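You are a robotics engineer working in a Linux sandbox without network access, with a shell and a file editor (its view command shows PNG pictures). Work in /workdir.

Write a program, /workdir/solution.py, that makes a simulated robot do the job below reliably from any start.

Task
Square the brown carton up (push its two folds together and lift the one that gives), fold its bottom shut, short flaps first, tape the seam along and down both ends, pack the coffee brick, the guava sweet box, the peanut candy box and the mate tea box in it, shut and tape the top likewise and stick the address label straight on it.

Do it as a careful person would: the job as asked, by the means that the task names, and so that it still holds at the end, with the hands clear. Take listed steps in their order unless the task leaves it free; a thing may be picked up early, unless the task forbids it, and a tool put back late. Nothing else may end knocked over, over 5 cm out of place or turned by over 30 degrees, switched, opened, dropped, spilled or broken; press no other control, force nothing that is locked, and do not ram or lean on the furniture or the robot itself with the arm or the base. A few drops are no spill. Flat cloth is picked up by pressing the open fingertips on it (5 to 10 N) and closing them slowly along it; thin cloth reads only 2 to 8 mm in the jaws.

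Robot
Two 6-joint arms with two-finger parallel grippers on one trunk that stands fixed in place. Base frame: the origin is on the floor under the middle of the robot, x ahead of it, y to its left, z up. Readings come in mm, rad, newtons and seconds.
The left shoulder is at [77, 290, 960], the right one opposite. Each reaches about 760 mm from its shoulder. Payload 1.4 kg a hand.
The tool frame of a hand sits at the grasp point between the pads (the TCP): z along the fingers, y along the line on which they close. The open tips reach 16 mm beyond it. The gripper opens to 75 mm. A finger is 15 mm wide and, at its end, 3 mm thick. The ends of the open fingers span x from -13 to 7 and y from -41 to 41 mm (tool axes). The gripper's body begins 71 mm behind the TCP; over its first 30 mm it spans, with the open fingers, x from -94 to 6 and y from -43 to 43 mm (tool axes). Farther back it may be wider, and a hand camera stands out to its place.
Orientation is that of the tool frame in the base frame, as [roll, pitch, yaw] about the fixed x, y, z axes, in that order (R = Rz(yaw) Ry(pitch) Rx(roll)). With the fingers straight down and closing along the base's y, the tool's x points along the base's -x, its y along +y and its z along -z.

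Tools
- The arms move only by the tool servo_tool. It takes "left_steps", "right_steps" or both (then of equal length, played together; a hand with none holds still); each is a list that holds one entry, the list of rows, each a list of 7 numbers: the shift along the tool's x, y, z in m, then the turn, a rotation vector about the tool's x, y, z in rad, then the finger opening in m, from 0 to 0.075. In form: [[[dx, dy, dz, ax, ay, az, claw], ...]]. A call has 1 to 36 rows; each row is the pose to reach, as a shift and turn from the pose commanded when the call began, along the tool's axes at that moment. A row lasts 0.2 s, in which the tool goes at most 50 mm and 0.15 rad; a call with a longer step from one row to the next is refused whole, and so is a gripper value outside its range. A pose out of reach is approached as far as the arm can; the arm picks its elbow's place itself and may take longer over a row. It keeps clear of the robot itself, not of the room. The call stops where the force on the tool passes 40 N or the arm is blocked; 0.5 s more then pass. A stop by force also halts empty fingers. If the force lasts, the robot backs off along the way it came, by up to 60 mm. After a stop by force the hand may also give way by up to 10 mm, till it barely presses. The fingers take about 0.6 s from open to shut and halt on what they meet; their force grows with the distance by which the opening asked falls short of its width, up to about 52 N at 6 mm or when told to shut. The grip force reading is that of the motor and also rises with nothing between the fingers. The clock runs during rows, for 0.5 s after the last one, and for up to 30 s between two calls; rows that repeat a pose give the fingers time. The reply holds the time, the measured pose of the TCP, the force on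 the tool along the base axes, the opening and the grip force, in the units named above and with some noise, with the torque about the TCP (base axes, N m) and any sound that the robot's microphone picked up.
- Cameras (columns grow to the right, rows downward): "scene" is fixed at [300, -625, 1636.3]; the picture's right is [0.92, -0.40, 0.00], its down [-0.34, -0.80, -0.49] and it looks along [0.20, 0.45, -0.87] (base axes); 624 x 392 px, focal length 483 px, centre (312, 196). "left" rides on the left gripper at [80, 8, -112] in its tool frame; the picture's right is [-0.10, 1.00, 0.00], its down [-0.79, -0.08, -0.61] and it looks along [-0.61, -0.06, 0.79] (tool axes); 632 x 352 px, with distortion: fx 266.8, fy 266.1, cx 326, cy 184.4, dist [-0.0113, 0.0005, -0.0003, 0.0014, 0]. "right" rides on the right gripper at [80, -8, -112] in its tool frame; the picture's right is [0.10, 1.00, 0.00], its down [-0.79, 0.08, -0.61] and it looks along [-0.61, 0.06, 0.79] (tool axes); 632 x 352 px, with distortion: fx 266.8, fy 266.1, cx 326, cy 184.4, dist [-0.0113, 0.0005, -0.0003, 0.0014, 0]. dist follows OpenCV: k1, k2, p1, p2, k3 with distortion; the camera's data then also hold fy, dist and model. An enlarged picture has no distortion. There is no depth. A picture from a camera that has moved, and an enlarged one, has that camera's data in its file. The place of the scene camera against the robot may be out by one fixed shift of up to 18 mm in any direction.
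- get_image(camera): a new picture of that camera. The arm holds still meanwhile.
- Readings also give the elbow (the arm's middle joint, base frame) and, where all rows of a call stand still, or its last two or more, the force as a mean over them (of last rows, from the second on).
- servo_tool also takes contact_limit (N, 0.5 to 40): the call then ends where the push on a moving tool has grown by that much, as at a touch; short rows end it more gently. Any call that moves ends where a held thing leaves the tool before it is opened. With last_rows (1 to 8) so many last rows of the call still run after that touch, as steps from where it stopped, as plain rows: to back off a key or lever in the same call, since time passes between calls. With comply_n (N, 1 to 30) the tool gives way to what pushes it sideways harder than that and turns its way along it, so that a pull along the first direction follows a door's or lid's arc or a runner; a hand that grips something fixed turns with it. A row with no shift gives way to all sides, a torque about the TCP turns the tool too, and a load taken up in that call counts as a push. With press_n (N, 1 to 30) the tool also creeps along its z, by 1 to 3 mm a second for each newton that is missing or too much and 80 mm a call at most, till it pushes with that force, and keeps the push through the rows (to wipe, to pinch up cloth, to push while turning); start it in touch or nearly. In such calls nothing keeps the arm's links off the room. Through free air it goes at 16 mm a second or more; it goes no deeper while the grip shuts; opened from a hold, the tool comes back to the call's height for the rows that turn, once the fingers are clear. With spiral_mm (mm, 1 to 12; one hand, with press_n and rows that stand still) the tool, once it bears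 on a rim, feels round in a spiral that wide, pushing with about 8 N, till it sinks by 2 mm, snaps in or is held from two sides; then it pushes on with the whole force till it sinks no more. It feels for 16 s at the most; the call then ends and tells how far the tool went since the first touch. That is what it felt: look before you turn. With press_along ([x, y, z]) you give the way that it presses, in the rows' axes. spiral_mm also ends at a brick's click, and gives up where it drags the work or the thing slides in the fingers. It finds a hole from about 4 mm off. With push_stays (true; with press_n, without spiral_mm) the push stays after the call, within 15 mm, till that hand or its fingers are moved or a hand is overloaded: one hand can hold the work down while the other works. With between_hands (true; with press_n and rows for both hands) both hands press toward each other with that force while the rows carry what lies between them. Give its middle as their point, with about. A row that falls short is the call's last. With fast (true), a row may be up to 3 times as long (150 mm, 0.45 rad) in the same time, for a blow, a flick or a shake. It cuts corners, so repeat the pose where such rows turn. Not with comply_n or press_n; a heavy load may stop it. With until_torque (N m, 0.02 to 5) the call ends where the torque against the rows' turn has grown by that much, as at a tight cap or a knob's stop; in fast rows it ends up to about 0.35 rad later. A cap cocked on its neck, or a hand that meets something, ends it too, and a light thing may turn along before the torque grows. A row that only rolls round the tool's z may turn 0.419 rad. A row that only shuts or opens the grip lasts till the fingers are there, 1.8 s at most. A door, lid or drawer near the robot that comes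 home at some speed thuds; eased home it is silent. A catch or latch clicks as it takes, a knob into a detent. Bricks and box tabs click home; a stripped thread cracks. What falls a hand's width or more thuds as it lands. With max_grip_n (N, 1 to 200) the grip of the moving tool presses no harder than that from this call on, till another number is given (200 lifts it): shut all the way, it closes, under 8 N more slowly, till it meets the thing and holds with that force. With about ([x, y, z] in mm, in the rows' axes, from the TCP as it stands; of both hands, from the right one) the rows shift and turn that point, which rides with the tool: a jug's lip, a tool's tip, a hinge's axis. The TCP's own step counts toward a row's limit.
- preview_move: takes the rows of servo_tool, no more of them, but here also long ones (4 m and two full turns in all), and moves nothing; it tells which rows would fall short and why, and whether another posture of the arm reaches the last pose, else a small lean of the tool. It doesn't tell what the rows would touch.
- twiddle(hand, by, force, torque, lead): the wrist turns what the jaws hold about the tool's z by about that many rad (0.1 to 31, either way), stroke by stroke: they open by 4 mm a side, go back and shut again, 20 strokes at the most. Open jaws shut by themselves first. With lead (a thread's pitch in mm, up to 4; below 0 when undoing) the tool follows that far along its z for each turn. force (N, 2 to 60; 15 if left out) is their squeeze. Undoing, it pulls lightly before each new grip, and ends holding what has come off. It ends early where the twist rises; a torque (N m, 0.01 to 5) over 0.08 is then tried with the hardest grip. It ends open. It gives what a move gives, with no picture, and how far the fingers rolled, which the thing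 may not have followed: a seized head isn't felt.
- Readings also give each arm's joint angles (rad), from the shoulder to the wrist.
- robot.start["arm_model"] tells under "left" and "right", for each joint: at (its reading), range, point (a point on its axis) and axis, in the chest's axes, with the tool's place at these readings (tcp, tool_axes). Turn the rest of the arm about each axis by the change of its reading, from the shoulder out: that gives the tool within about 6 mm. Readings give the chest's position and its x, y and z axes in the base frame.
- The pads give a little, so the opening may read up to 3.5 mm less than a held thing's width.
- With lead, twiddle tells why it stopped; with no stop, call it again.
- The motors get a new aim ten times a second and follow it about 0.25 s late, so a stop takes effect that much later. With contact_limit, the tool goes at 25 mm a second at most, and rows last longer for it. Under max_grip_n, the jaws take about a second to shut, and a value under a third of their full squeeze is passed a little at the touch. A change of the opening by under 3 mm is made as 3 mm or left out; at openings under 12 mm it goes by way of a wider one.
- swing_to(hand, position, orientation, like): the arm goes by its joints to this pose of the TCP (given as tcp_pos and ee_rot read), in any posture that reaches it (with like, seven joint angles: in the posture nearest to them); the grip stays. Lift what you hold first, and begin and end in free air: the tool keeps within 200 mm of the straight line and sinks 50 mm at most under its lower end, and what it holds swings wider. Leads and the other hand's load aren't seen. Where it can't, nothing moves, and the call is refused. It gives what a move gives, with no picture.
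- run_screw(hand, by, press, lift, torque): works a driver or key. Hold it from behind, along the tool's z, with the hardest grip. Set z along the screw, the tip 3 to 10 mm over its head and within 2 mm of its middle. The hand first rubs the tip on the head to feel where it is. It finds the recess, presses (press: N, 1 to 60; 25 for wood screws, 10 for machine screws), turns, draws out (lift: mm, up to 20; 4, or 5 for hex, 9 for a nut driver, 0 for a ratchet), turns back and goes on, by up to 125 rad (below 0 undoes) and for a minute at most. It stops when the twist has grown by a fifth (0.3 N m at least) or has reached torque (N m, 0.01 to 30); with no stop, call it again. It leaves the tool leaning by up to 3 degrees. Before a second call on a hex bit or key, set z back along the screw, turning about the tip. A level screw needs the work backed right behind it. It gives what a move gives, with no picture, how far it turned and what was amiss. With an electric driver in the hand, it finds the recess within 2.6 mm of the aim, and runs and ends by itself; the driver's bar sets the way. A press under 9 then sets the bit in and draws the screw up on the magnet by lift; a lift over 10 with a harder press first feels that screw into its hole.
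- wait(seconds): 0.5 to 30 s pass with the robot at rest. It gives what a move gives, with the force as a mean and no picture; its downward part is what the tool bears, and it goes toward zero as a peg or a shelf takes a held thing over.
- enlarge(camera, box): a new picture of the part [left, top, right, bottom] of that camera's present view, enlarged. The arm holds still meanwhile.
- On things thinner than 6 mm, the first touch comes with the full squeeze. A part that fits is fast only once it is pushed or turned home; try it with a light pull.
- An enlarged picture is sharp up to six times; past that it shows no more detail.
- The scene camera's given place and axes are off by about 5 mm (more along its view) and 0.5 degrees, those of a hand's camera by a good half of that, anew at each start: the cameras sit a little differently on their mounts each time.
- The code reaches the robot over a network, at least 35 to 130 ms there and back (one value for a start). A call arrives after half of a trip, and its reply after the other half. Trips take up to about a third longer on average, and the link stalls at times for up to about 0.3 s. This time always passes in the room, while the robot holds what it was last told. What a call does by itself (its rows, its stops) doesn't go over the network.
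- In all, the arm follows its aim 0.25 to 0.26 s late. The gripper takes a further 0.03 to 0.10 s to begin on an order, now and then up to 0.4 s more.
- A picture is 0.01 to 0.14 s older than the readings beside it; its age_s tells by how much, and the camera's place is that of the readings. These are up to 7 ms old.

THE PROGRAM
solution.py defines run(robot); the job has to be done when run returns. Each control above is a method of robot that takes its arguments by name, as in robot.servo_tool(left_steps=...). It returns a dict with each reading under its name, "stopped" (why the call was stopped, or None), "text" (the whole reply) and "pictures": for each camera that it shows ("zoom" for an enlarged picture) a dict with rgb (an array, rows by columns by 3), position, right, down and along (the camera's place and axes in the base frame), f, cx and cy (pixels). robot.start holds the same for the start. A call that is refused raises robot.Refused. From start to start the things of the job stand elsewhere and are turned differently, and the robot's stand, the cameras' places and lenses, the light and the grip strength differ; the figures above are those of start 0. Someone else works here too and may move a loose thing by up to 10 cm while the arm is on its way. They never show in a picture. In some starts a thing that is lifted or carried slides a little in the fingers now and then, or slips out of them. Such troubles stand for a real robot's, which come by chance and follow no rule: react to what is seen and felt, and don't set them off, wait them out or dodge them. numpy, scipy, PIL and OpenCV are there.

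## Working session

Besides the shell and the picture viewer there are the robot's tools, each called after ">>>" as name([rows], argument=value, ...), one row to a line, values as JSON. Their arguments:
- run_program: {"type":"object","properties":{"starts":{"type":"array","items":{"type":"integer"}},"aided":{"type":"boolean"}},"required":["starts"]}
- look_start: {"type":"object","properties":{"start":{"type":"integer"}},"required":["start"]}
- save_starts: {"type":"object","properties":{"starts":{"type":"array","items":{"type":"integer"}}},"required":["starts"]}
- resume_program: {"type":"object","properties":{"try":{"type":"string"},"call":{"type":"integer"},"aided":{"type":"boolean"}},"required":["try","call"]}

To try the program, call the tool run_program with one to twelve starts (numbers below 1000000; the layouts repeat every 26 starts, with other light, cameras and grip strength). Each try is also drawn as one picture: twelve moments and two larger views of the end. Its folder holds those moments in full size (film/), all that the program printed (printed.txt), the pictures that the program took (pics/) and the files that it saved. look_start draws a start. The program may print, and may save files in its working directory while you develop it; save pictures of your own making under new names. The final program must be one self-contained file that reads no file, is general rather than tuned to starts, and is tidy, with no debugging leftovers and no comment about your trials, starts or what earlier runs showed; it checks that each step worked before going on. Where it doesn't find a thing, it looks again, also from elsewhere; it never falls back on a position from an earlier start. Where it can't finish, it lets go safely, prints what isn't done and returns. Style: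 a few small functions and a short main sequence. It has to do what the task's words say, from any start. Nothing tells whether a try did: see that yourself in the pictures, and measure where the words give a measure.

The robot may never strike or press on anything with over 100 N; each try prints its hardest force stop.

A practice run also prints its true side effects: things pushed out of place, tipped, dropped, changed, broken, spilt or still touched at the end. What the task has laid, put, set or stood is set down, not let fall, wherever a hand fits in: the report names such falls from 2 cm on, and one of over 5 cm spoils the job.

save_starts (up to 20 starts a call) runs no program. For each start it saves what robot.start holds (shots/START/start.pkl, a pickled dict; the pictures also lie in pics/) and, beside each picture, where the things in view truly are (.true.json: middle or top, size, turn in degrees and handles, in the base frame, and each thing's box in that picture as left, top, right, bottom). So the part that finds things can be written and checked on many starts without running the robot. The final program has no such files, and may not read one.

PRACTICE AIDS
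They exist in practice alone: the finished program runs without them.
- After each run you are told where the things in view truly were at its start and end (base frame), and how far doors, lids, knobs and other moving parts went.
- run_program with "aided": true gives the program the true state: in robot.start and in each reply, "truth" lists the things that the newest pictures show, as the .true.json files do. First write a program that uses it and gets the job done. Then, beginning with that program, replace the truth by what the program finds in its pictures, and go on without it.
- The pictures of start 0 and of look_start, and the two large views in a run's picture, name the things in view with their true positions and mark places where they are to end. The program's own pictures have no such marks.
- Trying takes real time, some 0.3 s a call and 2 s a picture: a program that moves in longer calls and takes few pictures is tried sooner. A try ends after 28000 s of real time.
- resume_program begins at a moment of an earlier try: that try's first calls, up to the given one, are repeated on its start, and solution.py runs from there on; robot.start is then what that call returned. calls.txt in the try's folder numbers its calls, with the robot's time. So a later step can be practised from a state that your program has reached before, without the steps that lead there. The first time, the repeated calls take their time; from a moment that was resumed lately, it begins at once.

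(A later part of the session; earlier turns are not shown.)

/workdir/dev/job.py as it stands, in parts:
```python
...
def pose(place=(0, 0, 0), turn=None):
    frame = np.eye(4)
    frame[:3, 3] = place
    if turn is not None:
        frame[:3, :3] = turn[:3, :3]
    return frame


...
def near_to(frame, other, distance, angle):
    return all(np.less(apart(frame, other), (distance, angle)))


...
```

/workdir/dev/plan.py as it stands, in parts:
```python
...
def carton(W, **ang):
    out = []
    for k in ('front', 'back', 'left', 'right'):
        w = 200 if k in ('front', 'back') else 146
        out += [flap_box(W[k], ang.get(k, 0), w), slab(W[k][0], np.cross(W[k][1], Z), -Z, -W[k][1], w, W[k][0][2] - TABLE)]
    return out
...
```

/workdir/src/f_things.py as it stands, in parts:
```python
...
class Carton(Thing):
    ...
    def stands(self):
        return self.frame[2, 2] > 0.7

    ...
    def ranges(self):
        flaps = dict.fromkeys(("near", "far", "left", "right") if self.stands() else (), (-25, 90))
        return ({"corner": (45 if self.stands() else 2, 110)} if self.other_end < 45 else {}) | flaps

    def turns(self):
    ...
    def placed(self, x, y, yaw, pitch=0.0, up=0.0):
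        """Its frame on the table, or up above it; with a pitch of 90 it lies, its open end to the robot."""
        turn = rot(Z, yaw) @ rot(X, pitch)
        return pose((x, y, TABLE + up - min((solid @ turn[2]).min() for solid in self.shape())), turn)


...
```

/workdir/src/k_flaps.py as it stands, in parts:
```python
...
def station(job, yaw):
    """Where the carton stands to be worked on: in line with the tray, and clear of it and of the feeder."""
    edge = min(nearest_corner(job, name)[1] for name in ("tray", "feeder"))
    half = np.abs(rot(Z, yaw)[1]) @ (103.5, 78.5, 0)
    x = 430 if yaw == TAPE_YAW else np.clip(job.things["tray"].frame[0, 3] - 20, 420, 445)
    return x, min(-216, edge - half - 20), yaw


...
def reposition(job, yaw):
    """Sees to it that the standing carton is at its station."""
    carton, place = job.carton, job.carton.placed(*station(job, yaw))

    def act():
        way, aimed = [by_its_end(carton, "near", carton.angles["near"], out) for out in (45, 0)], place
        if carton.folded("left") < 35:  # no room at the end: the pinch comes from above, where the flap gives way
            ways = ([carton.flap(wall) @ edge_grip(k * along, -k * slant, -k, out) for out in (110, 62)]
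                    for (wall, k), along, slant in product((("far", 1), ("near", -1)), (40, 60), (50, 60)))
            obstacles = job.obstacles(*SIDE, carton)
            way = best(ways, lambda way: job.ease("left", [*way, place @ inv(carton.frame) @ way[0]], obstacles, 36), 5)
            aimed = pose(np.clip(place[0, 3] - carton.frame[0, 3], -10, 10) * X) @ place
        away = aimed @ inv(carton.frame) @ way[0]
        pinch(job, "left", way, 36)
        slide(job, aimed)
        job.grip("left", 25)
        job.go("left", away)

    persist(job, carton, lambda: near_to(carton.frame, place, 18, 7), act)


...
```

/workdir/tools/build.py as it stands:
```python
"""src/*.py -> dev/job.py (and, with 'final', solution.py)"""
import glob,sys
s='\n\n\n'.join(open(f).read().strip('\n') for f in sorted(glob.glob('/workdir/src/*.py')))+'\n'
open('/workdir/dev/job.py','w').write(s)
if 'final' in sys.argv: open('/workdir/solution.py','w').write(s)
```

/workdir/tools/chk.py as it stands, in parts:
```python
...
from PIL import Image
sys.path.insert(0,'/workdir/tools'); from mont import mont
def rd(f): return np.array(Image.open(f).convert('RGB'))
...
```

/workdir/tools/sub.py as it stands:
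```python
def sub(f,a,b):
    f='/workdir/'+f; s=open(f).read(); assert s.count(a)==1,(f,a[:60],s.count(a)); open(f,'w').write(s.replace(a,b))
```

View /workdir/view/m.png

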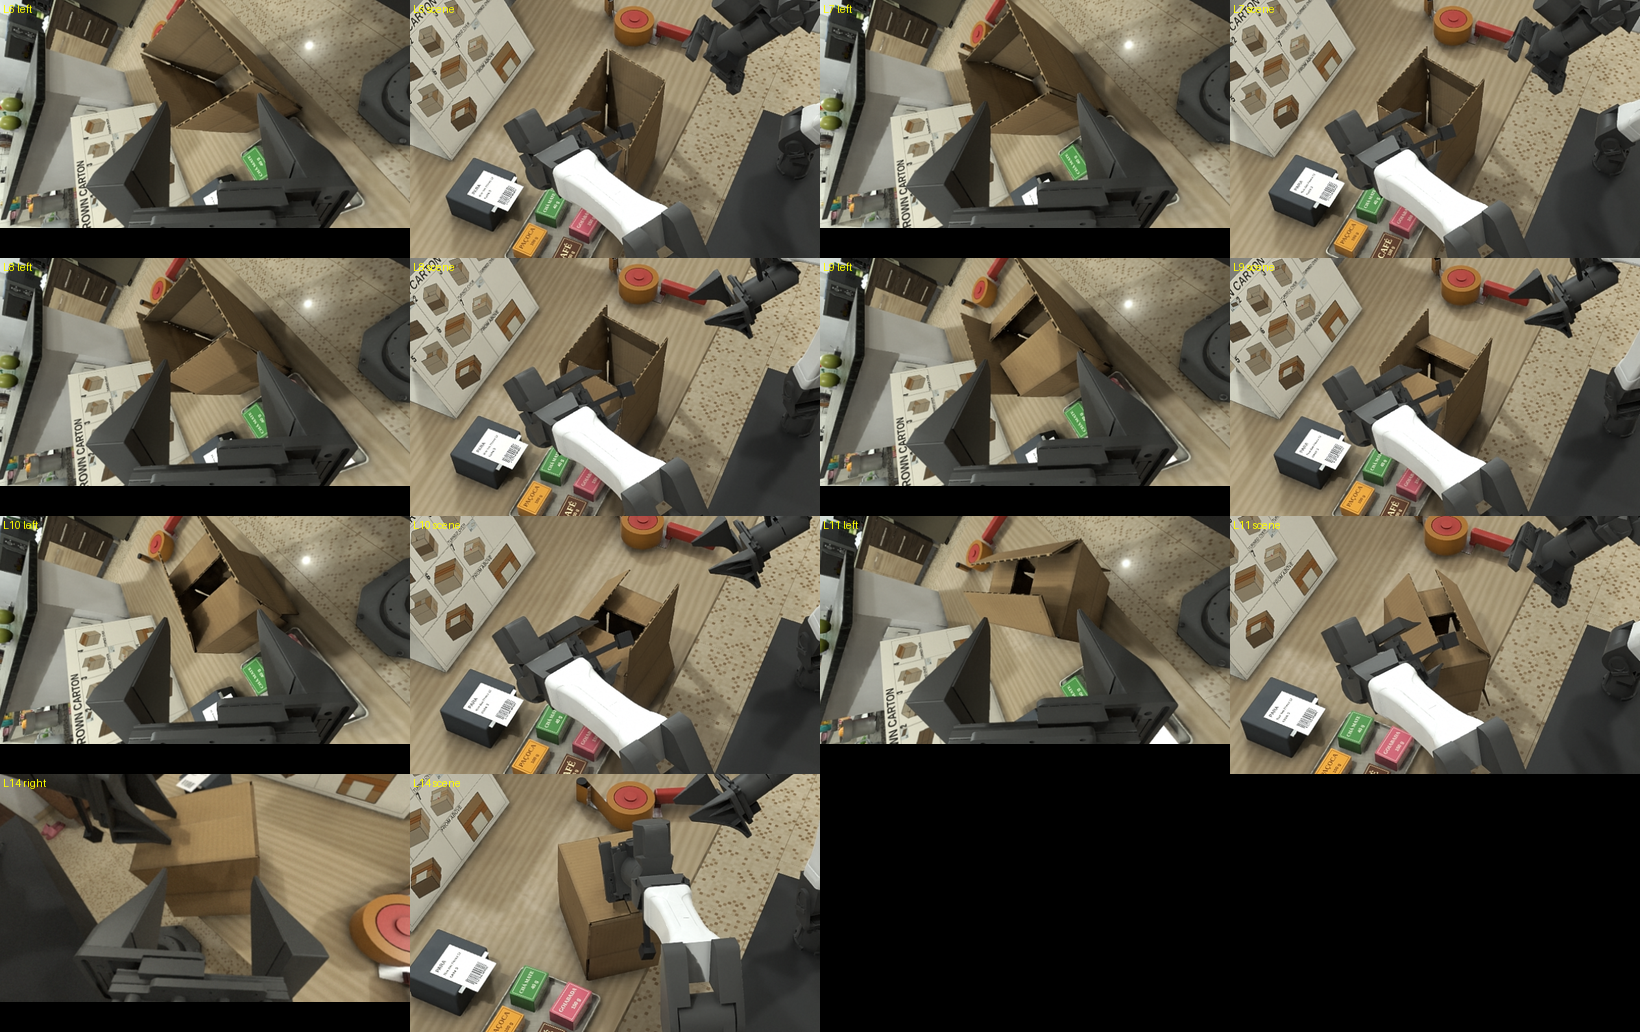

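```bash
cd /workdir && awk '$1>=177 && $1<=211' runs/120_start92/trace.txt | cut -c1-260; cat dev/shim.py | sed -n 1,200p
```

```text
177 t394 pinch:1495 |l (542,-108,984) e(1,0,4) F(-1,1,1) w36  
178 t395 pinch:1496 |l (541,-109,981) e(-1,0,1) F(-5,2,0) w36  
179 t396 pinch:1497 |l (535,-153,966) e(-2,0,-3) F(-4,2,0) w36  
180 t397 pinch:1498 |l (537,-154,967) e(0,-1,-2) F(-4,2,0) w3   *carton (445,-211,867) y-95 t0 n-1 r68 f-2 l68 c87
181 t400 <genexpr>:1098 |r (437,-167,1083) e(-2,-1,-1) F(-2,0,0) w75  
182 t401 fold_long_flap:1593 |r (439,-167,1012) e(0,-1,-2) F(0,0,0) w0  
183 t403 fold_long_flap:1594 |r (439,-165,922) e(0,2,3) F(0,-1,6) w0   *carton (446,-209,866) y-95 t0 n-2 r107 f-1 l86 c87
184 t405 fold_long_flap:1595 |l (508,-150,960) e(-1,0,-3) F(1,-1,5) w3   *carton (448,-209,866) y-95 t0 n-2 r107 f29 l86 c88
185 t409 fold_long_flap:1596 |r (428,-306,988) e(1,-1,-1) F(-2,1,0) w0   *carton (448,-209,866) y-95 t0 n-2 r88 f30 l81 c88
186 t412 fold_long_flap:1598 |l (487,-149,941) e(5,-1,27) F(0,2,10) w3   *carton (471,-217,887) y-95 t16 n-2 r90 f80 l89 c87
187 t415 fold_long_flap:1602 |l (503,-151,957) e(3,-2,0) F(-2,2,0) w3   *carton (453,-215,867) y-95 t2 n-2 r85 f41 l87 c90
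188 t416 fold_long_flap:1606 |l (499,-152,953) e(-1,-2,-4) F(-1,1,0) w25   *carton (450,-213,865) y-95 t1 n-2 r85 f41 l87 c90
189 t417 fold_long_flap:1607 |l (496,-102,958) e(0,2,-7) F(3,-2,-1) w25  
190 t423 fold_flaps:1649 |l (407,-64,1048) e(1,1,-2) F(0,0,-1) w75  
191 t428 <genexpr>:1098 |r (330,-340,1050) e(0,0,0) F(1,-1,1) w0  
192 t433 fold_flaps:1649 |r (338,-339,1038) e(-2,2,-1) F(0,0,1) w75  
196 t442 pinch:1495 |l (382,-97,980) e(-1,-1,0) F(2,-2,0) w36  
197 t444 pinch:1497 |l (379,-141,968) e(0,0,-1) F(-2,2,0) w36  
198 t445 pinch:1498 |l (380,-142,968) e(1,-1,-1) F(-1,1,0) w3  
199 t449 fold_long_flap:1598 |l (438,-143,927) e(5,2,14) F(0,6,11) w3   *carton (454,-212,875) y-95 t2 n82 r89 f40 l89 c90
200 t452 fold_long_flap:1602 |l (413,-144,955) e(-3,0,-1) F(3,-1,0) w2   *carton (445,-215,865) y-96 t1 n43 r87 f40 l87 c89
201 t455 slide:1613 |l (351,-221,957) e(-2,-1,0) F(-1,1,0) w2   *carton (425,-244,866) y-49 t1 n42 r86 f40 l87 c90
202 t456 fold_long_flap:1606 |l (355,-221,959) e(2,-1,2) F(-1,2,0) w24  
203 t457 fold_long_flap:1607 |l (330,-181,964) e(2,0,-1) F(0,-2,-2) w24  
204 t459 <genexpr>:1098 |l (293,-122,1009) e(1,1,1) F(1,-2,1) w24  
205 t462 fold_flaps:1651 |l (386,-98,1038) e(2,-1,1) F(-2,1,0) w75  
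207 t471 fold_flaps:1651 |r (311,-336,1044) e(1,-1,3) F(0,0,-1) w75  
211 t480 take:1213 |r (501,-694,813) e(0,-1,4) F(-3,3,0) w60  
"""Development harness round job.Job: log, truth in place of vision, checkpoints, saved looks, dry checks."""
import copy,hashlib,io,os,pickle,re,sys,time,traceback
os.environ.setdefault('OPENBLAS_NUM_THREADS','1')
import job
from job import *
from PIL import Image
cv2.setNumThreads(1)
np.set_printoptions(precision=1,suppress=True,linewidth=190)
DRY=[]; OPT=dict(truth=True,cache=True,keep=True); G=[None]
def log(*a):
    with open('log.txt','a') as f: print(*a,file=f)
job.print=lambda *a:(log('PRINT',*a),print(*a))
class Box(job.Thing): pass
job.Box=Box; NEW=make_things()
def _set(s,d):
    s.__dict__.update(d)
    if 'lie' not in d: s.lie=np.eye(4); s.upset=d.get('fell',False)
    s.falls=NEW[s.name].falls
    if s.name=='tape gun': s.solids,s.paints=NEW[s.name].solids,NEW[s.name].paints
job.Thing.__setstate__=_set
def I(v): return '('+','.join('%d'%round(x) for x in np.ravel(v))+')'
def corners(xs,ys,zs): return np.array([(x,y,z) for x in xs for y in ys for z in zs],float)
NAMES={'tape gun':'red tape gun','tray':'pantry tray','feeder':'label feeder','label':'address label'}
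def true_state(thing,T):
    """frame (and angles) of a thing by the truth; None if it isn't listed"""
    if thing.name=='carton':
        if 'brown carton' not in T: return None
        c=T['brown carton']; t=c['tilt']; w=T['right wall']['now'] if 'right wall' in T else thing.angles['corner']; flip=thing.other_end>45
        now=lambda k,d:T[k]['now'] if k in T else d
        up=T['front bottom flap']['pivot'][2]>c['centre'][2] if 'front bottom flap' in T else not flip
        pitch=90-(t if up else -t)+(180 if flip else 0)
        R=rot(Z,c['yaw'])@rot(X,pitch); r=np.radians(w); k=-1 if flip else 1
        A=dict(zip(WALLS,('back','right','front','left') if flip else ('front','right','back','left')))
        A={a:now(b+(' top flap' if flip else ' bottom flap'),thing.angles[a]) for a,b in A.items()}; A['corner']=180-w if flip else w
        return pose(vec(*c['centre'])+R@vec(75*np.cos(r),k*(1.75+75*np.sin(r)),0),R),A
    t=T.get(NAMES.get(thing.name,thing.name))
    if t is None: return None
    if thing.name=='tape gun' and t['tilt']>45:
        c=vec(*t['centre']); d=c-t['handles'][0]; f=flat(0,0,TABLE,heading(d)-heading(thing.lie[:3,:3]@(94,17,0)))
        return pose((c-at(f@thing.lie,(0,0,29)))*(1,1,0))@f,None
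    yaw=t['yaw']+(90 if thing.name in('label','feeder') else 0)
    if thing.name=='label' and t['centre'][2]>830 and thing.frame is not None: yaw=thing.yaw()+wrap(yaw-thing.yaw(),180)
    return flat(*t['centre'][:2],t['centre'][2]-t['size'][2]/2,yaw),None
def tell(thing,st=None):
    f,A=st or (thing.frame,getattr(thing,'angles',None))
    return f'{thing.name.split()[0]}{"" if thing.lie[2,2]>.9 else " LIE"+I(thing.lie[2,:3])} {I(f[:3,3])} y{heading(f[:3,0]):.0f} t{np.degrees(np.arccos(np.clip(f[2,2],-1,1))):.0f}'+(' '+' '.join(f'{k[0]}{v:.0f}' for k,v in A.items()) if A else '')
def pack_view(v):
    v=copy(v); v.rgb=cv2.imencode('.png',v.rgb)[1]; v.free=cv2.imencode('.png',v.free)[1]; return v
def unpack_view(v):
    v=copy(v); v.rgb=cv2.imdecode(v.rgb,-1); v.free=cv2.imdecode(v.free,-1); return v
real_fit,real_find,real_best=job.fit,job.find_things,job.best_fit; Q=[]
def dev_best(e,*a):
    r=real_best(e,*a); Q.append((e.name,r[0],r[1])); return r
job.best_fit=dev_best
def errors(t,st):
    per=180 if t.name in GOODS or t.name in('tray','label') else 90 if t.name=='feeder' else 360
    f,A=st; return (t.frame-f)[:3,3],wrap(t.yaw()-heading(f[:3,0]),per),{k:t.angles[k]-A[k] for k in A or {}}
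def off_text(t,st):
    if st is None: return ' (no truth)'
    d,y,A=errors(t,st); tilt=np.degrees(np.arccos(np.clip(st[0][:3,2]@t.frame[:3,2],-1,1)))
    return ' e'+I(d)+f' y{y:.0f}'*int(abs(y)>2.5)+f' TILT{tilt:.0f}'*int(tilt>6+abs(y))+''.join(f' {k[0]}{v:+.0f}' for k,v in A.items() if abs(v)>(3.5 if k=='corner' else 7))
def dev_find(g,V):
    Q.clear(); t=time.time(); ok=real_find(g,V)
    pickle.dump(dict(views=[pack_view(v) for v in V],truth=g.truth,points=g.points),open('survey.pkl','wb'))
    log('found',*[n[:3]+'/'.join('%d'%(100*q) for m,q,_ in Q if m==n)+(off_text(t_,true_state(t_,g.truth)) if g.truth else I(t_.frame[:2,3])) if t_.seen else n+' NO' for n,t_ in g.things.items()],'%.0fs'%(time.time()-t))
    return ok
real_cal=job.calibrate
def dev_cal(g,V): g.points=real_cal(g,V); return g.points
job.find_things,job.calibrate=dev_find,dev_cal
def dev_fit(thing,views,others,*a,**k):
    g=G[0]
    if DRY: return True
    T={k:t for k,t in g.truth.items() if t['n']>=g.n-len(views)+1}; st=true_state(thing,T); g.k+=1; prior=tell(thing)
    if OPT['keep']: pickle.dump(dict(thing=thing,others=others,views=[pack_view(v) for v in views],true=st,truth=T,where=g.where(3),n=g.n,args=(a,k),hands={h:(g.read(h),g.width(h)) for h in SIDE}),open(f'look{g.k:03d}.pkl','wb'))
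    if OPT['truth']:
        ok=st is not None
        if ok:
            thing.frame=st[0]
            if st[1]: thing.angles.update(st[1])
            thing.seen=copy(thing)
        log(f'[{g.n} t={g.now["time_s"]:.0f}] L{g.k}',g.where(2),tell(thing) if ok else 'NOT SEEN','| was',prior.split(' y')[0].split()[-1])
    else:
        t=time.time(); ok=real_fit(thing,views,others,*a,**k)
        log(f'[{g.n} t={g.now["time_s"]:.0f}] L{g.k}',g.where(2),(tell(thing)+(off_text(thing,st) if g.truth else '')) if ok else 'NOT SEEN '+(tell(thing,st) if st else thing.name),'q%d'%(100*Q[-1][1]))
    return ok
job.fit=dev_fit
class Dev(job.Job):
    def __init__(s,robot,ck=None):
        s.n=0; s.k=0; s.truth={}; s.mem={}; G[0]=s
        if ck: s.__dict__.update(pickle.load(open(ck,'rb'))); s.robot=robot; s.now=robot.start
        else: super().__init__(robot)
        s.take(robot.start)
    def take(s,r):
        for t in r.get('truth',[]) or []: s.truth[t['name'].replace('brown carton ','')]=dict(t,n=s.n)
    def call(s,name,**a):
        r=super().call(name,**a); s.n+=1; s.take(r); s.sounds=getattr(s,'sounds',[])+r.get('heard','').replace(',',' ').split()
        for line in r['text'].split('\n'):
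            if name not in('get_image','enlarge') and line and not re.match(r"(stops so far|heard: (rip|snap)|time_s|left_|right_|chest|(left|right) joints allow)",line): log('  #',s.n,s.where(),line[:170])
        return r
    def play(s,ways,jaws=None,hold=0,**o):
        for h,w in ways.items():
            m=[s.room(h,T) for T in w]
            if min(m)<(OPT.get('room',3) if DRY else -0.5):
                q=s.motors_for(h,w[int(np.argmin(m))]); log('!! reach',s.where(),h,'%.0f'%min(m),'joint',1+np.minimum(q-LOWEST,HIGHEST-q).argmin(),'row',int(np.argmin(m)),'/',len(m))
        if DRY: s.near(ways,jaws or {})
        s.sounds=[]
        try: return super().play(ways,jaws,hold,**o)
        finally:
            heard=''.join(w[0] for w in s.sounds)
            if not DRY:
                t=f'{s.n} t{s.now["time_s"]:.0f} {s.where(1)}'
                for h,w in ways.items(): r=s.read(h); t+=f' |{h[0]} {I(at(r,TIP))} e{I(at(r,TIP)-at(w[-1],TIP))} F{I(s.force(h))} w{s.width(h):.0f}'
                if 'right' in s.held and s.held['right'][0] is s.gun and s.gun.frame[2,3]>850: t+=s.roller(OPT.get('gun') and s.first_press())
                with open('trace.txt','a') as f: print(t,heard,s.moved(),file=f)
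    def moved(s):
        out=''
        for t in s.things.values():
            try: st=true_state(t,s.truth)
            except Exception: st=None
            if st is None: continue
            old=s.mem.get(t.name)
            if old is None or not near_to(old[0],st[0],4,3) or st[1] and max(abs(old[1][k]-v) for k,v in st[1].items())>5:
                s.mem[t.name]=st
                if old is not None: out+=' *'+tell(t,st)
        return out
    def first_press(s):
        f=sys._getframe()
        while f and f.f_code.co_name!='roll': f=f.f_back
        return f and f.f_locals['number']==0 and f.f_locals['more']==0
    def roller(s,box=None):
        t=f' roller {I(at(inv(seam(s.carton))@s.gun.frame,ROLLER))}'
        if box:
            V=s.scene_photos(s.gun); pickle.dump(dict(thing=s.gun,others=[s.carton],views=[pack_view(v) for v in V],truth=s.truth,true=None,where='roll'),open(f'gun{s.n:04d}.pkl','wb'))
            if s.truth['red tape gun']['n']<s.n: return t
            G_=s.truth['red tape gun']; st=true_state(s.carton,s.truth); L=inv(st[0]@flat(0,0,54,180))
            c=at(L,G_['centre']); d=unit(c-at(L,G_['handles'][0])); y=unit(np.cross(Y,d)); x,y=[np.cos(.179)*d-np.sin(.179)*y,np.sin(.179)*d+np.cos(.179)*y]
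            t+=f' true {I(c+141*x-50*y)} lean {np.degrees(np.arctan2(x[0],-x[2])):.0f} ax {I(57*(L@s.gun.frame)[[0,2],2])} cart {I(at(inv(seam(s.carton)),st[0][:3,3])[:2])} {heading(st[0][:3,0])-s.carton.yaw():.0f}'
        return t
    def where(s,k=2): return '>'.join(f.name+(f':{f.lineno}' if i==k-1 else '') for i,f in enumerate([f for f in traceback.extract_stack() if f.filename.endswith('job.py') and f.name not in ('play','move','go','shift','grip','swing','settle','persist','call','glance','look','travel','<lambda>','run','act','roll','hover','gun_at')][-k:]))
    def near(s,ways,jaws):
        n=len(next(iter(ways.values()))); W={h:ways.get(h,[s.goal[h]]*n) for h in SIDE}; J={h:jaws.get(h,s.jaw[h]) for h in SIDE}; out=[]
        rows=sorted(set([*range(n-1,-1,-2)])); B={h:[s.body(h,W[h][i],J[h]) for i in (rows if h in ways else [0])] for h in SIDE}
        if len(ways)==2: d=min(gap(a,cKDTree(b)) for a,b in zip(*B.values()))
        else: d=gap(np.vstack(B[next(iter(ways))]),cKDTree(B[other(next(iter(ways)))][0]))
        if d<8: out.append(f'hands {d:.0f}')
        loads=[t for t,_ in s.held.values()]; moving='travel' in [f.name for f in traceback.extract_stack()]
        for h in ways:
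            P=np.vstack(B[h])
            if moving and P[:,2].min()<TABLE+5: out.append(f'{h} table {P[:,2].min()-TABLE:.0f}')
            for k,c in [(t.name,skin(t.parts(),7)) for t in s.things.values() if t not in loads and t.frame is not None and (moving or t is not s.carton)]+[('stand',STAND),('card',s.clutter)]:
                if len(c) and (d:=gap(P,cKDTree(c)))<5.5 and not (not moving and k in (*GOODS,'tape gun','label','tray') and re.search('take|put_|stick|dab',s.where(3))): out.append(f'{h} {k} {d:.0f}')
        if out: log('!! near',s.where(),'(travel)'*moving,*out)
    def save(s,name):
        if DRY: return
        pickle.dump({k:v for k,v in s.__dict__.items() if k!='robot'},open(f'ck_{name}.pkl','wb')); log(f'CK {name} call {s.n}')
    def st(s,tag='',hands=SIDE):
        t=f'[{s.n}] {tag}'
        for h in hands:
            r=s.read(h); c=s.goal[h]; t+=f' |{h[0]} {I(at(r,TIP))} e{I(at(r,TIP)-at(c,TIP))} F{I(s.force(h))} w{s.width(h):.0f}'
        log(t)
def aided_ready(g):
    """survey and calibration (cached by start), things by the truth"""
    key='/workdir/cal/K'+hashlib.md5(str([g.robot.start[h+'_tcp_pos'] for h in SIDE]).encode()+g.robot.start['pictures']['scene']['rgb'][:4].tobytes()*0).hexdigest()[:8]+'.pkl'
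    if DRY:
        for h in SIDE: g.swing(h,parked(h))
        g.overview=View(g.robot.start['pictures']['scene'],'scene')
    elif OPT['cache'] and os.path.exists(key):
        for h in SIDE: g.anchor(h); g.swing(h,parked(h))
        d=pickle.load(open(key,'rb')); g.truth=d.pop('truth'); g.__dict__.update(d)
        for h in SIDE: g.goal[h]=g.tool_at(h,g.aimed[h])
    else:
        V=survey(g); calibrate(g,V); g.overview=V[0]
        pickle.dump({k:getattr(g,k) for k in('zero','base','mount','overview','truth','clutter')},open(key,'wb'))
        pickle.dump(dict(views=[pack_view(v) for v in V],truth=g.truth,clutter=g.clutter),open('survey.pkl','wb'))
    for t in g.things.values():
        st=true_state(t,g.truth); t.frame=st[0]
    g.gun_home=g.gun.frame
    if not len(g.clutter): g.clutter=skin([block((0,60),(-260,200),(740,1000))],25)+vec(g.label.frame[0,3]+180,-200,0)
def runner(robot,steps=None,ck=None,main=None):
    g=Dev(robot,ck); t=time.time()
    try:
        for i in steps if steps is not None else ():
            if DRY: log('>>',i)
            (aided_ready if i==0 and OPT['truth'] else STEPS[i][1])(g); g.save(str(i))
        if main: main(g)
    except Exception: log(traceback.format_exc()[-700:])
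    log('real %.0f s, sim %.0f s, %d calls'%(time.time()-t,g.now['time_s'],g.n))
def auto_ck(robot,pattern):
    import glob
    def off(f): n=pickle.load(open(f,'rb'))['now']; return sum(norm(vec(*n[h+'_tcp_pos'])-robot.start[h+'_tcp_pos']) for h in SIDE)+abs(n['time_s']-robot.start['time_s'])
    return min(glob.glob('/workdir/runs/'+pattern),key=off)
Dev.last_missed=np.eye(4)
```

```bash
cd /workdir && cat src/d_rig.py; grep -h "turn_over carton" runs/1[01][0-9]_*/log.txt runs/120_*/log.txt runs/9[0-9]_*/log.txt 2>/dev/null | grep -E " [nrfl][+-][0-9]" | cut -c1-150; ls runs | wc -l
```

```text
# ---------------------------------------------------------------- moving

class Rig:
    """Moves the arms and takes pictures. Its poses are true ones: the joints' errors are taken out."""

    def __init__(self, robot):
        self.robot, self.now, self.heard = robot, robot.start, []
        self.zero, self.lead, self.trim = ({hand: np.zeros(6) for hand in SIDE} for _ in range(3))
        self.base = {hand: np.zeros(3) for hand in SIDE}
        self.mount = {camera: np.eye(4) for camera in (*SIDE, "scene")}
        self.table_tone = {camera: np.zeros(3) for camera in self.mount}
        self.jaw = {hand: self.width(hand) for hand in SIDE}
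        self.weight = {hand: (0, TIP) for hand in SIDE}  # of what the hand carries, and where in its frame
        self.sent, self.aimed, self.goal, self.adrift = {}, {}, {}, set()
        for hand in SIDE:
            self.forget(hand)
        self.bracket = {hand: inv(self.sent[hand]) @ View(robot.start["pictures"][hand], hand).frame for hand in SIDE}

    def call(self, name, **args):
        reply = getattr(self.robot, name)(**args)
        if "time_s" in reply:
            self.now = reply
            self.heard += reply.get("heard", "").replace(",", " ").split()
        return reply

    def motors(self, hand):
        turn = Rotation.from_euler("xyz", self.now[hand + "_ee_rot"]).as_matrix()
        return ik(hand, pose(self.now[hand + "_tcp_pos"], turn))

    def tool_at(self, hand, motors):
        return pose(self.base[hand]) @ fk(hand, motors + self.zero[hand] + sag(hand, motors))

    def motors_for(self, hand, tool):
        motors = ik(hand, pose(-self.base[hand]) @ tool) - self.zero[hand]
        return motors - sag(hand, motors)

    def read(self, hand):
        return self.tool_at(hand, self.motors(hand))

    def force(self, hand):
        return np.array(self.now.get(hand + "_mean force", self.now[hand + "_wrist_force"]), float)

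    def width(self, hand):
        return self.now[hand + "_grip_width"]

    def forget(self, hand):
        """Takes the arm's present place for its aim, as the robot does after a stop."""
        self.aimed[hand], self.goal[hand] = self.motors(hand), self.read(hand)
        self.sent[hand] = fk(hand, self.aimed[hand])
        self.lead[hand], self.trim[hand] = np.zeros(6), np.zeros(6)
        self.adrift.add(hand)

    def anchor(self, hand):
        """Sends the last pose as an absolute one, so that the rows, which are relative, start from a known one."""
        tool = self.sent[hand]
        with suppress(self.robot.Refused):
            if self.call("swing_to", hand=hand, position=list(tool[:3, 3]), like=list(self.now[hand + "_joint angles"]),
                         orientation=list(Rotation.from_matrix(tool[:3, :3]).as_euler("xyz")))["stopped"]:
                self.forget(hand)
            else:
                self.adrift.discard(hand)

    def room(self, hand, tool):
        """How many degrees the joint nearest to its end has left at this pose; 2 mm of reach count as a degree."""
        joints = self.motors_for(hand, tool)
        bend = joints[2] - STRAIGHT
        spare = (UPPER + FORE) * (1 - np.cos(bend / 2)) if bend > 0.01 else -apart(self.tool_at(hand, joints), tool)[0]
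        return min(np.degrees(np.delete(np.minimum(joints - LOWEST, HIGHEST - joints), 2)).min(),
                   np.degrees(HIGHEST[2] - joints[2]), spare / 2 - 0.5)

    def leant(self, hand, tool, room=8.0, most=68):
        """The pose, leant away from the shoulder about its fingertips as little as it takes to reach it."""
        tip = at(tool, TIP)
        tools = (tip_at(tip, rot(np.cross(tip - shoulder(hand), Z), lean) @ tool[:3, :3]) for lean in range(0, most + 1, 2))
        return best(tools, lambda other: self.room(hand, other), room)

    def drive(self, hand, tool):
        """The pose to send for a true one; each joint is led by its friction in the way that it goes."""
        weight, middle = self.weight[hand]
        joints = np.clip(self.motors_for(hand, loaded(hand, tool, weight * Z, middle)) + self.trim[hand], LOWEST, HIGHEST)
        self.lead[hand] = np.clip(self.lead[hand] + 3 * (joints - self.aimed[hand]), -FRICTION, FRICTION)
        self.aimed[hand] = joints
        return fk(hand, np.clip(joints + self.lead[hand], LOWEST, HIGHEST))

    def play(self, ways, jaws=None, hold=0, **options):
        """Sends a row for each pose in the hands' ways. Tells whether all of them were done."""
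        for hand in self.adrift & set(ways):
            self.anchor(hand)
        jaws = {hand: float(np.clip((jaws or {}).get(hand, self.jaw[hand]), 0, 75)) for hand in ways}
        rows = [{hand: self.sent[hand] for hand in ways}]
        for tools in zip(*ways.values()):
            last, row = rows[-1], {hand: self.drive(hand, tool) for hand, tool in zip(ways, tools)}
            count = int(max(max(apart(last[hand], row[hand]) / vec(48, 8.3)) for hand in ways)) + 1
            rows += [{hand: blend(last[hand], row[hand], (i + 1) / count) for hand in ways} for i in range(count)]
        rows += rows[-1:] * hold
        self.jaw.update(jaws)
        for first in range(1, len(rows), 36):
            part, steps = rows[first:first + 36], {}
            for hand in ways:
                shifts = [inv(self.sent[hand]) @ row[hand] for row in part]
                steps[hand + "_steps"] = [[[*(t[:3, 3] / 1000), *rotvec(t), jaws[hand] / 1000] for t in shifts]]
            reply = self.call("servo_tool", **steps, **options)
            self.sent.update(part[-1])
            if reply["stopped"] or "out of reach" in reply["text"]:
                for hand in SIDE:
                    self.forget(hand)
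                return False
        self.goal.update({hand: way[-1] for hand, way in ways.items()})
        return True

    def move(self, ways, speed=150.0, spin=40.0, **options):
        """Straight moves through each hand's waypoints, both hands in step."""
        ways = {hand: [self.goal[hand], *np.reshape(way, (-1, 4, 4))] for hand, way in ways.items()}
        rows = {hand: [] for hand in ways}
        for k in range(1, min(len(way) for way in ways.values())):
            seconds = max(max(apart(way[k - 1], way[k]) / vec(speed, spin)) for way in ways.values())
            count = int(seconds / 0.2 + 0.9) or 1
            for hand, way in ways.items():
                rows[hand] += [blend(way[k - 1], way[k], (i + 1) / count) for i in range(count)]
        return self.play(rows, **options)

    def go(self, hand, way, jaw=None, **options):
        return self.move({hand: way}, jaws=None if jaw is None else {hand: jaw}, **options)

    def shift(self, hand, by, **options):
        return self.go(hand, pose(by) @ self.goal[hand], **options)

    def grip(self, hand, jaw, **options):
        """Shuts or opens the fingers; gives the opening that they come to."""
        self.go(hand, self.goal[hand], jaw, hold=1, **options)
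        return self.width(hand)

    def joint_way(self, hand, start, end, per_row=1):
        """The poses that follow a start on the straight way of the joints."""
        ends = self.motors_for(hand, start), self.motors_for(hand, end)
        way = [fk(hand, motors) for motors in np.linspace(*ends, 9)]
        count = int(8 * per_row * max(max(apart(a, b) / vec(44, 7.5)) for a, b in zip(way, way[1:]))) + 2
        return [self.tool_at(hand, motors) for motors in np.linspace(*ends, count)[1:-1]] + [end]

    def swing(self, hand, tool, jaw=None, **options):
        self.trim[hand] = np.zeros(6)
        return self.play({hand: self.joint_way(hand, self.goal[hand], tool)}, None if jaw is None else {hand: jaw}, **options)

    def settle(self, hand, point=TIP):
        """In free air, takes out what a point of the tool is still off its goal."""
        for _ in range(2):
            if norm(at(self.read(hand), point) - at(self.goal[hand], point)) > 3.5:
                lacking = 0.8 * (self.motors_for(hand, self.goal[hand]) - self.motors(hand))
                self.trim[hand] += lacking
                self.aimed[hand] += 0.7 * lacking
                self.play({hand: [self.goal[hand]]}, hold=1)

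    def photo(self, camera, box=None):
        reply = self.call("enlarge", camera=camera, box=box) if box else self.call("get_image", camera=camera)
        view = View(next(iter(reply["pictures"].values())), camera)
        view.told, view.table_tone = view.frame, self.table_tone[camera]
        if camera in SIDE:
            view.joints = ik(camera, view.told @ inv(self.bracket[camera]))
        view.frame = self.camera_pose(view)
        view.hide([part for hand in SIDE for part in arm_at(hand, self.read(hand), arm_solids(hand, self.width(hand)))])
        return view

    def camera_pose(self, view):
        if view.camera not in SIDE:
            return view.told @ self.mount["scene"]
        return self.tool_at(view.camera, view.joints) @ self.bracket[view.camera] @ self.mount[view.camera]
[307 t=751] L20 turn_over carton (429,-221,818) y-86 t90 n0 r0 f0 l0 c90 e(-2,-3,0) f+9 q39
[297 t=660] L18 turn_over carton (413,-214,818) y-88 t90 n0 r0 f0 l0 c90 e(0,-1,0) f+11 q40
[291 t=652] L18 turn_over carton (406,-215,818) y-87 t90 n0 r0 f0 l0 c90 e(-1,-1,0) f+10 q38
[303 t=678] L18 turn_over carton (426,-222,818) y-86 t90 n0 r0 f0 l0 c90 e(-1,-4,0) f+20 q41
199
```

```bash
cd /workdir && cat tools/ev.py tools/one.py; ls -d runs/* | tr '\n' ' '; du -sh runs; df -h /workdir | tail -1
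```

```text
"""ev.py RUNGLOB [name filter] : fit all saved looks, report errors"""
from vis import *
from multiprocessing import Pool
import job as J
def one(n):
    L=case(n); t=L['prior']
    if not L['real'] or not re.search(sys.argv[2] if len(sys.argv)>2 else '',t.name+' '+L['where']): return
    if os.environ.get('OFF'): rs=np.random.RandomState(hash(n)%1000); t.frame=pose(rot(Z,rs.rand()*360)@X*float(os.environ['OFF']))@t.turned(rs.uniform(-15,15)).frame
    t0=time.time(); ok=shim_fit(t,L['views'],L['others'])
    return n,t.name[:4]+':'+re.sub(r':\d+','',L['where']).split('>')[-1][:7],ok,*errors(t,L['real']),0,shim.Q[-1][1],*(t.frame-L['real'].frame)[:2,3],time.time()-t0
import shim; shim_fit=shim.real_fit
if __name__=='__main__':
    N=[f'{int(f.split("/")[-2][:3])}:{f.split("/")[-2].split("start")[1]}:{int(f[-7:-4])}' for f in sorted(glob.glob(f'/workdir/runs/{sys.argv[1]}/look*.pkl'))]
    R=[r for r in Pool(2).map(one,N,1) if r]; pickle.dump(R,open('/tmp/ev.pkl','wb')); G={}; R=[list(r) for r in R]; S={}
    for r in R: S.setdefault(r[0].split(':')[1],[]).append(r[-3:-1])
    S={k:np.median(v,0) for k,v in S.items()}; print(*[k+I(v) for k,v in S.items()])
    for r in R: r[3]=norm(r[-3:-1]-S[r[0].split(':')[1]])
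    for r in R: G.setdefault(re.sub('coff|guav|pean|mate','good',r[1]),[]).append(r[3:])
    for k,a in sorted(G.items()): a=np.array(a); print(k,len(a),'med',np.median(a,0)[:3],'p90',np.percentile(a,90,axis=0)[:3],'q %.2f/%.2f'%(a[:,4].min(),np.median(a[:,4])),'%.1fs'%a[:,-1].mean())
    print(' | '.join(f'{r[0]} {r[1]} {I(r[3:6])} q{r[7]:.2f}'+' NO'*(not r[2]) for r in R if r[3]>7 or r[4]>5 or r[5]>12 or not r[2])[:2500])
"""one.py case... : overlays (green found, magenta true)"""
from vis import *
import shim,job as J
ims=[];lab=[]
for n in sys.argv[1:]:
    n,_,w=n.partition('/'); L=case(n); t=L['prior']; p=tell(t); ok=shim.real_fit(t,L['views'],L['others']); print(n,ok,tell(t),'| true',L['real'] and tell(L['real']),'| was',p,'q%.2f'%shim.Q[-1][1])
    for i,v in enumerate(L['views']):
        if not w or str(i) in w: ims.append(overlay(v,[t]+([L['real']] if L['real'] and not os.environ.get('NT') else []),crop=15)); lab.append(n)
show(ims,3,lab)
runs/002_start1 runs/003_start4 runs/005_start13 runs/006_start4 runs/007_start4 runs/008_start17 runs/009_start3 runs/010_start3 runs/011_start3 runs/012_start3 runs/013_start3 runs/014_start3 runs/015_start3 runs/016_start3 runs/017_start3 runs/018_start17 runs/019_start17 runs/020_start17 runs/021_start17 runs/022_start17 runs/023_start17 runs/024_start17 runs/025_start17 runs/026_start17 runs/027_start17 runs/028_start17 runs/029_start17 runs/030_start17 runs/031_start17 runs/032_start17 runs/033_start17 runs/034_start17 runs/035_start17 runs/036_start17 runs/037_start17 runs/038_start17 runs/039_start17 runs/040_start17 runs/041_start17 runs/042_start17 runs/043_start17 runs/044_start17 runs/045_start17 runs/046_start17 runs/047_start17 runs/048_start17 runs/049_start17 runs/050_start17 runs/051_start17 runs/052_start17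 runs/053_start17 runs/054_start17 runs/055_start17 runs/056_start17 runs/057_start17 runs/058_start17 runs/059_start17 runs/060_start17 runs/061_start17 runs/062_start17 runs/063_start17 runs/064_start17 runs/065_start17 runs/066_start17 runs/067_start17 runs/068_start17 runs/069_start17 runs/070_start17 runs/071_start17 runs/072_start17 runs/073_start17 runs/074_start17 runs/075_start17 runs/076_start12 runs/076_start17 runs/077_start12 runs/077_start17 runs/077_start22 runs/077_start7 runs/078_start0 runs/078_start1 runs/078_start10 runs/078_start11 runs/078_start2 runs/078_start3 runs/078_start4 runs/078_start5 runs/078_start6 runs/078_start7 runs/078_start8 runs/078_start9 runs/079_start5 runs/079_start9 runs/080_start9 runs/081_start9 runs/082_start9 runs/083_start9 runs/084_start9 runs/085_start10 runs/085_start3 runs/085_start5 runs/085_start6 runs/086_start10 runs/086_start16 runs/086_start18 runs/086_start3 runs/086_start6 runs/087_start27 runs/087_start28 runs/087_start30 runs/087_start34 runs/087_start40 runs/087_start48 runs/088_start29 runs/088_start34 runs/088_start40 runs/088_start42 runs/088_start48 runs/089_start31 runs/089_start32 runs/089_start33 runs/089_start34 runs/089_start42 runs/089_start49 runs/090_start26 runs/090_start33 runs/090_start35 runs/090_start36 runs/090_start37 runs/090_start38 runs/090_start39 runs/090_start41 runs/091_start39 runs/092_start36 runs/093_start26 runs/094_start37 runs/095_start37 runs/096_start37 runs/097_start41 runs/098_start41 runs/099_start36 runs/099_start43 runs/099_start44 runs/099_start45 runs/099_start46 runs/099_start47 runs/099_start50 runs/099_start51 runs/100_start36 runs/101_start47 runs/102_start57 runs/102_start60 runs/102_start62 runs/102_start66 runs/102_start68 runs/102_start70 runs/102_start74 runs/102_start75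 runs/103_start53 runs/103_start55 runs/103_start58 runs/103_start59 runs/103_start63 runs/103_start68 runs/103_start75 runs/104_start58 runs/105_start63 runs/106_start68 runs/107_start55 runs/108_start52 runs/108_start54 runs/108_start56 runs/108_start61 runs/108_start64 runs/108_start65 runs/108_start67 runs/116_start12 runs/116_start15 runs/116_start3 runs/117_start12 runs/117_start22 runs/117_start5 runs/118_start12 runs/118_start22 runs/118_start9 runs/119_start79 runs/119_start81 runs/119_start83 runs/119_start84 runs/119_start85 runs/119_start86 runs/119_start88 runs/120_start83 runs/120_start88 runs/120_start89 runs/120_start92 runs/120_start94 runs/120_start95 runs/120_start96 9.3G	runs
/dev/vda        252G   12G   71G  14% /
```

```bash
cd /workdir && tail -22 runs/120_start94/log.txt | cut -c1-200; awk '$1>=495' runs/120_start94/trace.txt | cut -c1-220
```

```text
[490 t=1088] L46 take_box>take:1216 mate (387,-2,744) y-2 t0 e(-1,-3,0) q38
[502 t=1110] L47 pack_next>put_in:1981 mate (379,-170,747) y-88 t0 e(-2,-5,0) q44
[505 t=1115] L48 pack>pack_next:1999 carton (398,-219,794) y-90 t0 n0 r-2 f0 l2 c90 e(-4,-5,2) q30
CK 5 call 505
PRINT Once more, as the fingers didn't get hold of a flap.
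[518 t=1142] L49 fold_short_flaps>reposition:1635 carton (400,-217,794) y-89 t0 n-4 r-2 f-2 l2 c90 e(-3,-2,2) q28
[531 t=1172] L50 fold_short_flaps>reposition:1635 carton (396,-220,794) y-89 t0 n-2 r-2 f-2 l0 c90 e(-1,-4,2) q30
[544 t=1196] L51 fold_short_flaps>reposition:1635 carton (394,-218,794) y-88 t0 n0 r0 f-2 l0 c90 e(-2,-4,2) q31
[557 t=1220] L52 fold_short_flaps>reposition:1635 carton (395,-217,794) y-89 t0 n0 r0 f-2 l0 c90 e(-2,-3,2) q31
", "right") > 52, lambda: fold_short_flaps(job, 142 if empty else 130))
                                                                              ~~~~~~~~~~~~~~~~^^^^^^^^^^^^^^^^^^^^^^^^^^^^
  File "/workdir/dev/job.py", line 1567, in fold_short_flaps
    reposition(job, FOLD_YAW)
    ~~~~~~~~~~^^^^^^^^^^^^^^^
  File "/workdir/dev/job.py", line 1635, in reposition
    persist(job, carton, lambda: near_to(carton.frame, place, 18, 7), act)
    ~~~~~~~^^^^^^^^^^^^^^^^^^^^^^^^^^^^^^^^^^^^^^^^^^^^^^^^^^^^^^^^^^^^^^^
  File "/workdir/dev/job.py", line 1185, in persist
    raise Trouble(f"the {thing.name} didn't come right in {tries} tries")
job.Trouble: the carton didn't come right in 4 tries

real 1454 s, sim 1220 s, 557 calls
495 t1098 <genexpr>:1098 |r (406,2,1010) e(3,5,3) F(2,2,1) w49   *mate (387,8,984) y-2 t0
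496 t1101 put_in:1969 |r (387,-210,985) e(-4,2,2) F(2,0,0) w49   *mate (386,-189,967) y-88 t0
497 t1104 put_in:1970 |r (377,-190,816) e(-1,1,1) F(0,0,0) w49   *mate (378,-168,799) y-89 t0
498 t1106 put_in:1972 |r (379,-190,770) e(0,1,0) F(1,0,1) w49   *mate (381,-167,753) y-88 t0
499 t1107 put_in:1978 |r (380,-192,768) e(2,-1,-2) F(-2,0,1) w59   *mate (381,-165,747) y-89 t0
500 t1110 put_in:1979 |r (391,-214,983) e(0,-1,0) F(0,1,-1) w59  
503 t1115 pack_next:1999 |r (335,-359,983) e(0,0,-1) F(0,-1,0) w75  
506 t1118 <genexpr>:1098 |l (201,494,1000) e(1,4,0) F(0,-1,0) w74  
507 t1125 pinch:1495 |l (474,-195,949) e(-1,-2,3) F(-1,0,0) w38  
508 t1127 pinch:1497 |l (471,-198,907) e(-3,-5,8) F(-2,2,5) w37  
509 t1128 pinch:1498 |l (472,-198,903) e(-3,-5,5) F(0,0,2) w0  
510 t1129 withdraw:1204 |l (471,-199,904) e(-1,-1,0) F(0,0,1) w16  
511 t1131 withdraw:1205 |l (473,-168,965) e(0,-1,0) F(1,0,0) w16  
512 t1132 withdraw:1204 |r (336,-358,983) e(0,1,0) F(0,-1,1) w75  
513 t1134 withdraw:1205 |r (316,-384,1042) e(1,-1,-2) F(0,1,0) w75  
514 t1140 reposition:1635 |l (357,-85,996) e(-1,-1,1) F(1,-2,0) w74  
515 t1142 reposition:1635 |r (331,-361,982) e(0,0,-2) F(0,-1,0) w75  
519 t1155 <genexpr>:1098 |l (476,-130,1013) e(-3,-1,2) F(-3,1,-1) w74  
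520 t1157 pinch:1495 |l (480,-190,947) e(0,0,1) F(-3,2,-1) w36  
521 t1158 pinch:1497 |l (478,-188,899) e(1,1,0) F(0,1,0) w36  
522 t1160 pinch:1498 |l (483,-189,898) e(5,1,0) F(1,0,2) w2   *carton (393,-215,792) y-88 t0 n-1 r0 f-1 l-1 c90
523 t1161 slide:1613 |l (501,-187,898) e(-6,0,-1) F(-5,2,0) w2   *carton (397,-217,792) y-90 t0 n-1 r0 f-3 l-1 c90
524 t1162 reposition:1635 |l (504,-187,900) e(-4,0,1) F(-2,1,0) w24  
525 t1163 reposition:1635 |l (504,-186,947) e(-5,1,1) F(0,0,-1) w24  
526 t1165 <genexpr>:1098 |l (508,-127,1013) e(-1,0,1) F(2,-1,0) w24  
527 t1170 reposition:1635 |l (387,-81,997) e(0,-1,1) F(2,-1,0) w75  
528 t1172 reposition:1635 |r (362,-359,985) e(0,-1,0) F(0,1,0) w75  
532 t1180 <genexpr>:1098 |l (477,-132,1012) e(0,0,1) F(-4,2,-1) w75  
533 t1181 pinch:1495 |l (476,-193,947) e(0,0,1) F(-3,2,-1) w36  
534 t1183 pinch:1497 |l (474,-193,898) e(0,1,-1) F(0,0,1) w36  
535 t1184 pinch:1498 |l (478,-193,899) e(4,0,0) F(-1,1,0) w2   *carton (388,-217,792) y-88 t0 n-1 r0 f-1 l-1 c90
536 t1185 slide:1613 |l (500,-187,898) e(-7,0,-1) F(-5,2,1) w2   *carton (395,-214,792) y-89 t0 n-1 r0 f-4 l-1 c90
537 t1187 reposition:1635 |l (503,-186,898) e(-4,1,-1) F(-4,3,0) w24  
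538 t1188 reposition:1635 |l (503,-185,946) e(-6,2,0) F(0,0,-1) w24  
539 t1190 <genexpr>:1098 |l (508,-127,1011) e(-1,0,0) F(1,-1,-1) w24  
540 t1194 reposition:1635 |l (389,-81,997) e(0,-1,1) F(2,-1,0) w75  
541 t1196 reposition:1635 |r (364,-360,984) e(1,-2,-1) F(-1,0,0) w75  
545 t1204 <genexpr>:1098 |l (473,-129,1012) e(0,0,0) F(-2,3,-1) w75  
546 t1206 pinch:1495 |l (473,-190,947) e(0,0,1) F(-3,2,-1) w36  
547 t1207 pinch:1497 |l (470,-189,897) e(-1,1,-1) F(0,0,2) w36  
548 t1208 pinch:1498 |l (475,-189,898) e(4,1,-1) F(0,0,1) w2   *carton (386,-215,792) y-87 t0 n-1 r0 f-1 l-1 c90
549 t1210 slide:1613 |l (501,-186,898) e(-7,1,-1) F(-5,3,0) w2   *carton (396,-214,792) y-89 t0 n-1 r0 f-4 l-1 c90
550 t1211 reposition:1635 |l (504,-188,901) e(-4,-1,2) F(-4,3,0) w24  
551 t1212 reposition:1635 |l (505,-186,947) e(-5,2,0) F(0,0,-1) w24  
552 t1214 <genexpr>:1098 |l (508,-127,1011) e(0,-1,0) F(0,-1,-1) w24  
553 t1219 reposition:1635 |l (391,-80,996) e(0,0,1) F(2,-1,0) w75  
554 t1220 reposition:1635 |r (364,-358,983) e(0,-2,-1) F(0,-2,0) w75  
```

```bash
cd /workdir && cat > /tmp/p.py <<'E'
import sys; sys.path.insert(0,'/workdir/tools')
from sub import sub
sub('src/f_things.py','''        flaps = dict.fromkeys(("near", "far", "left", "right") if self.stands() else (), (-25, 90))
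        return ({"corner": (45 if self.stands() else 2, 110)} if self.other_end < 45 else {}) | flaps
''','''        corner = {"corner": (45 if self.stands() else 2, 110)} if self.other_end < 45 else {}
        return corner | dict.fromkeys(("near", "far", "left", "right"), (-30, 90)) if self.stands() else corner or {"far": (-50, 40)}
''')
sub('src/k_flaps.py','''    carton, place = job.carton, job.carton.placed(*station(job, yaw))

    def act():
        way, aimed''','''    carton, place, beyond = job.carton, job.carton.placed(*station(job, yaw)), 0

    def act():
        nonlocal beyond
        way, aimed''')
sub('src/k_flaps.py','''            aimed = pose(np.clip(place[0, 3] - carton.frame[0, 3], -10, 10) * X) @ place
''','''            beyond += np.clip(place[0, 3] - carton.frame[0, 3], -10, 10)
            aimed = pose(beyond * X) @ place
''')
sub('src/k_flaps.py','near_to(carton.frame, place, 18, 7), act)','near_to(carton.frame, place, 18, 7), act, 7)')
E
python3 /tmp/p.py && python3 tools/build.py && cd tools && time python3 ev.py '1[02][08]_*' 'turn_over'
```

```text
52(0,-2) 54(-2,0) 56(-3,-1) 61(-3,1) 64(-1,2) 65(-1,-2) 67(-3,2) 83(-3,2) 88(0,2) 89(-1,-2) 92(-1,-2) 94(-2,-5) 95(-2,2) 96(0,1)
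cart:set_upr 17 med [0.8 0.4 2.3] p90 [2.3 1.  3.7] q 0.26/0.37 2.5s
cart:turn_ov 14 med [0.9 0.4 2.6] p90 [1.6 0.8 4.3] q 0.33/0.41 1.0s

real	0m36.113s
user	1m9.088s
sys	0m1.398s
```

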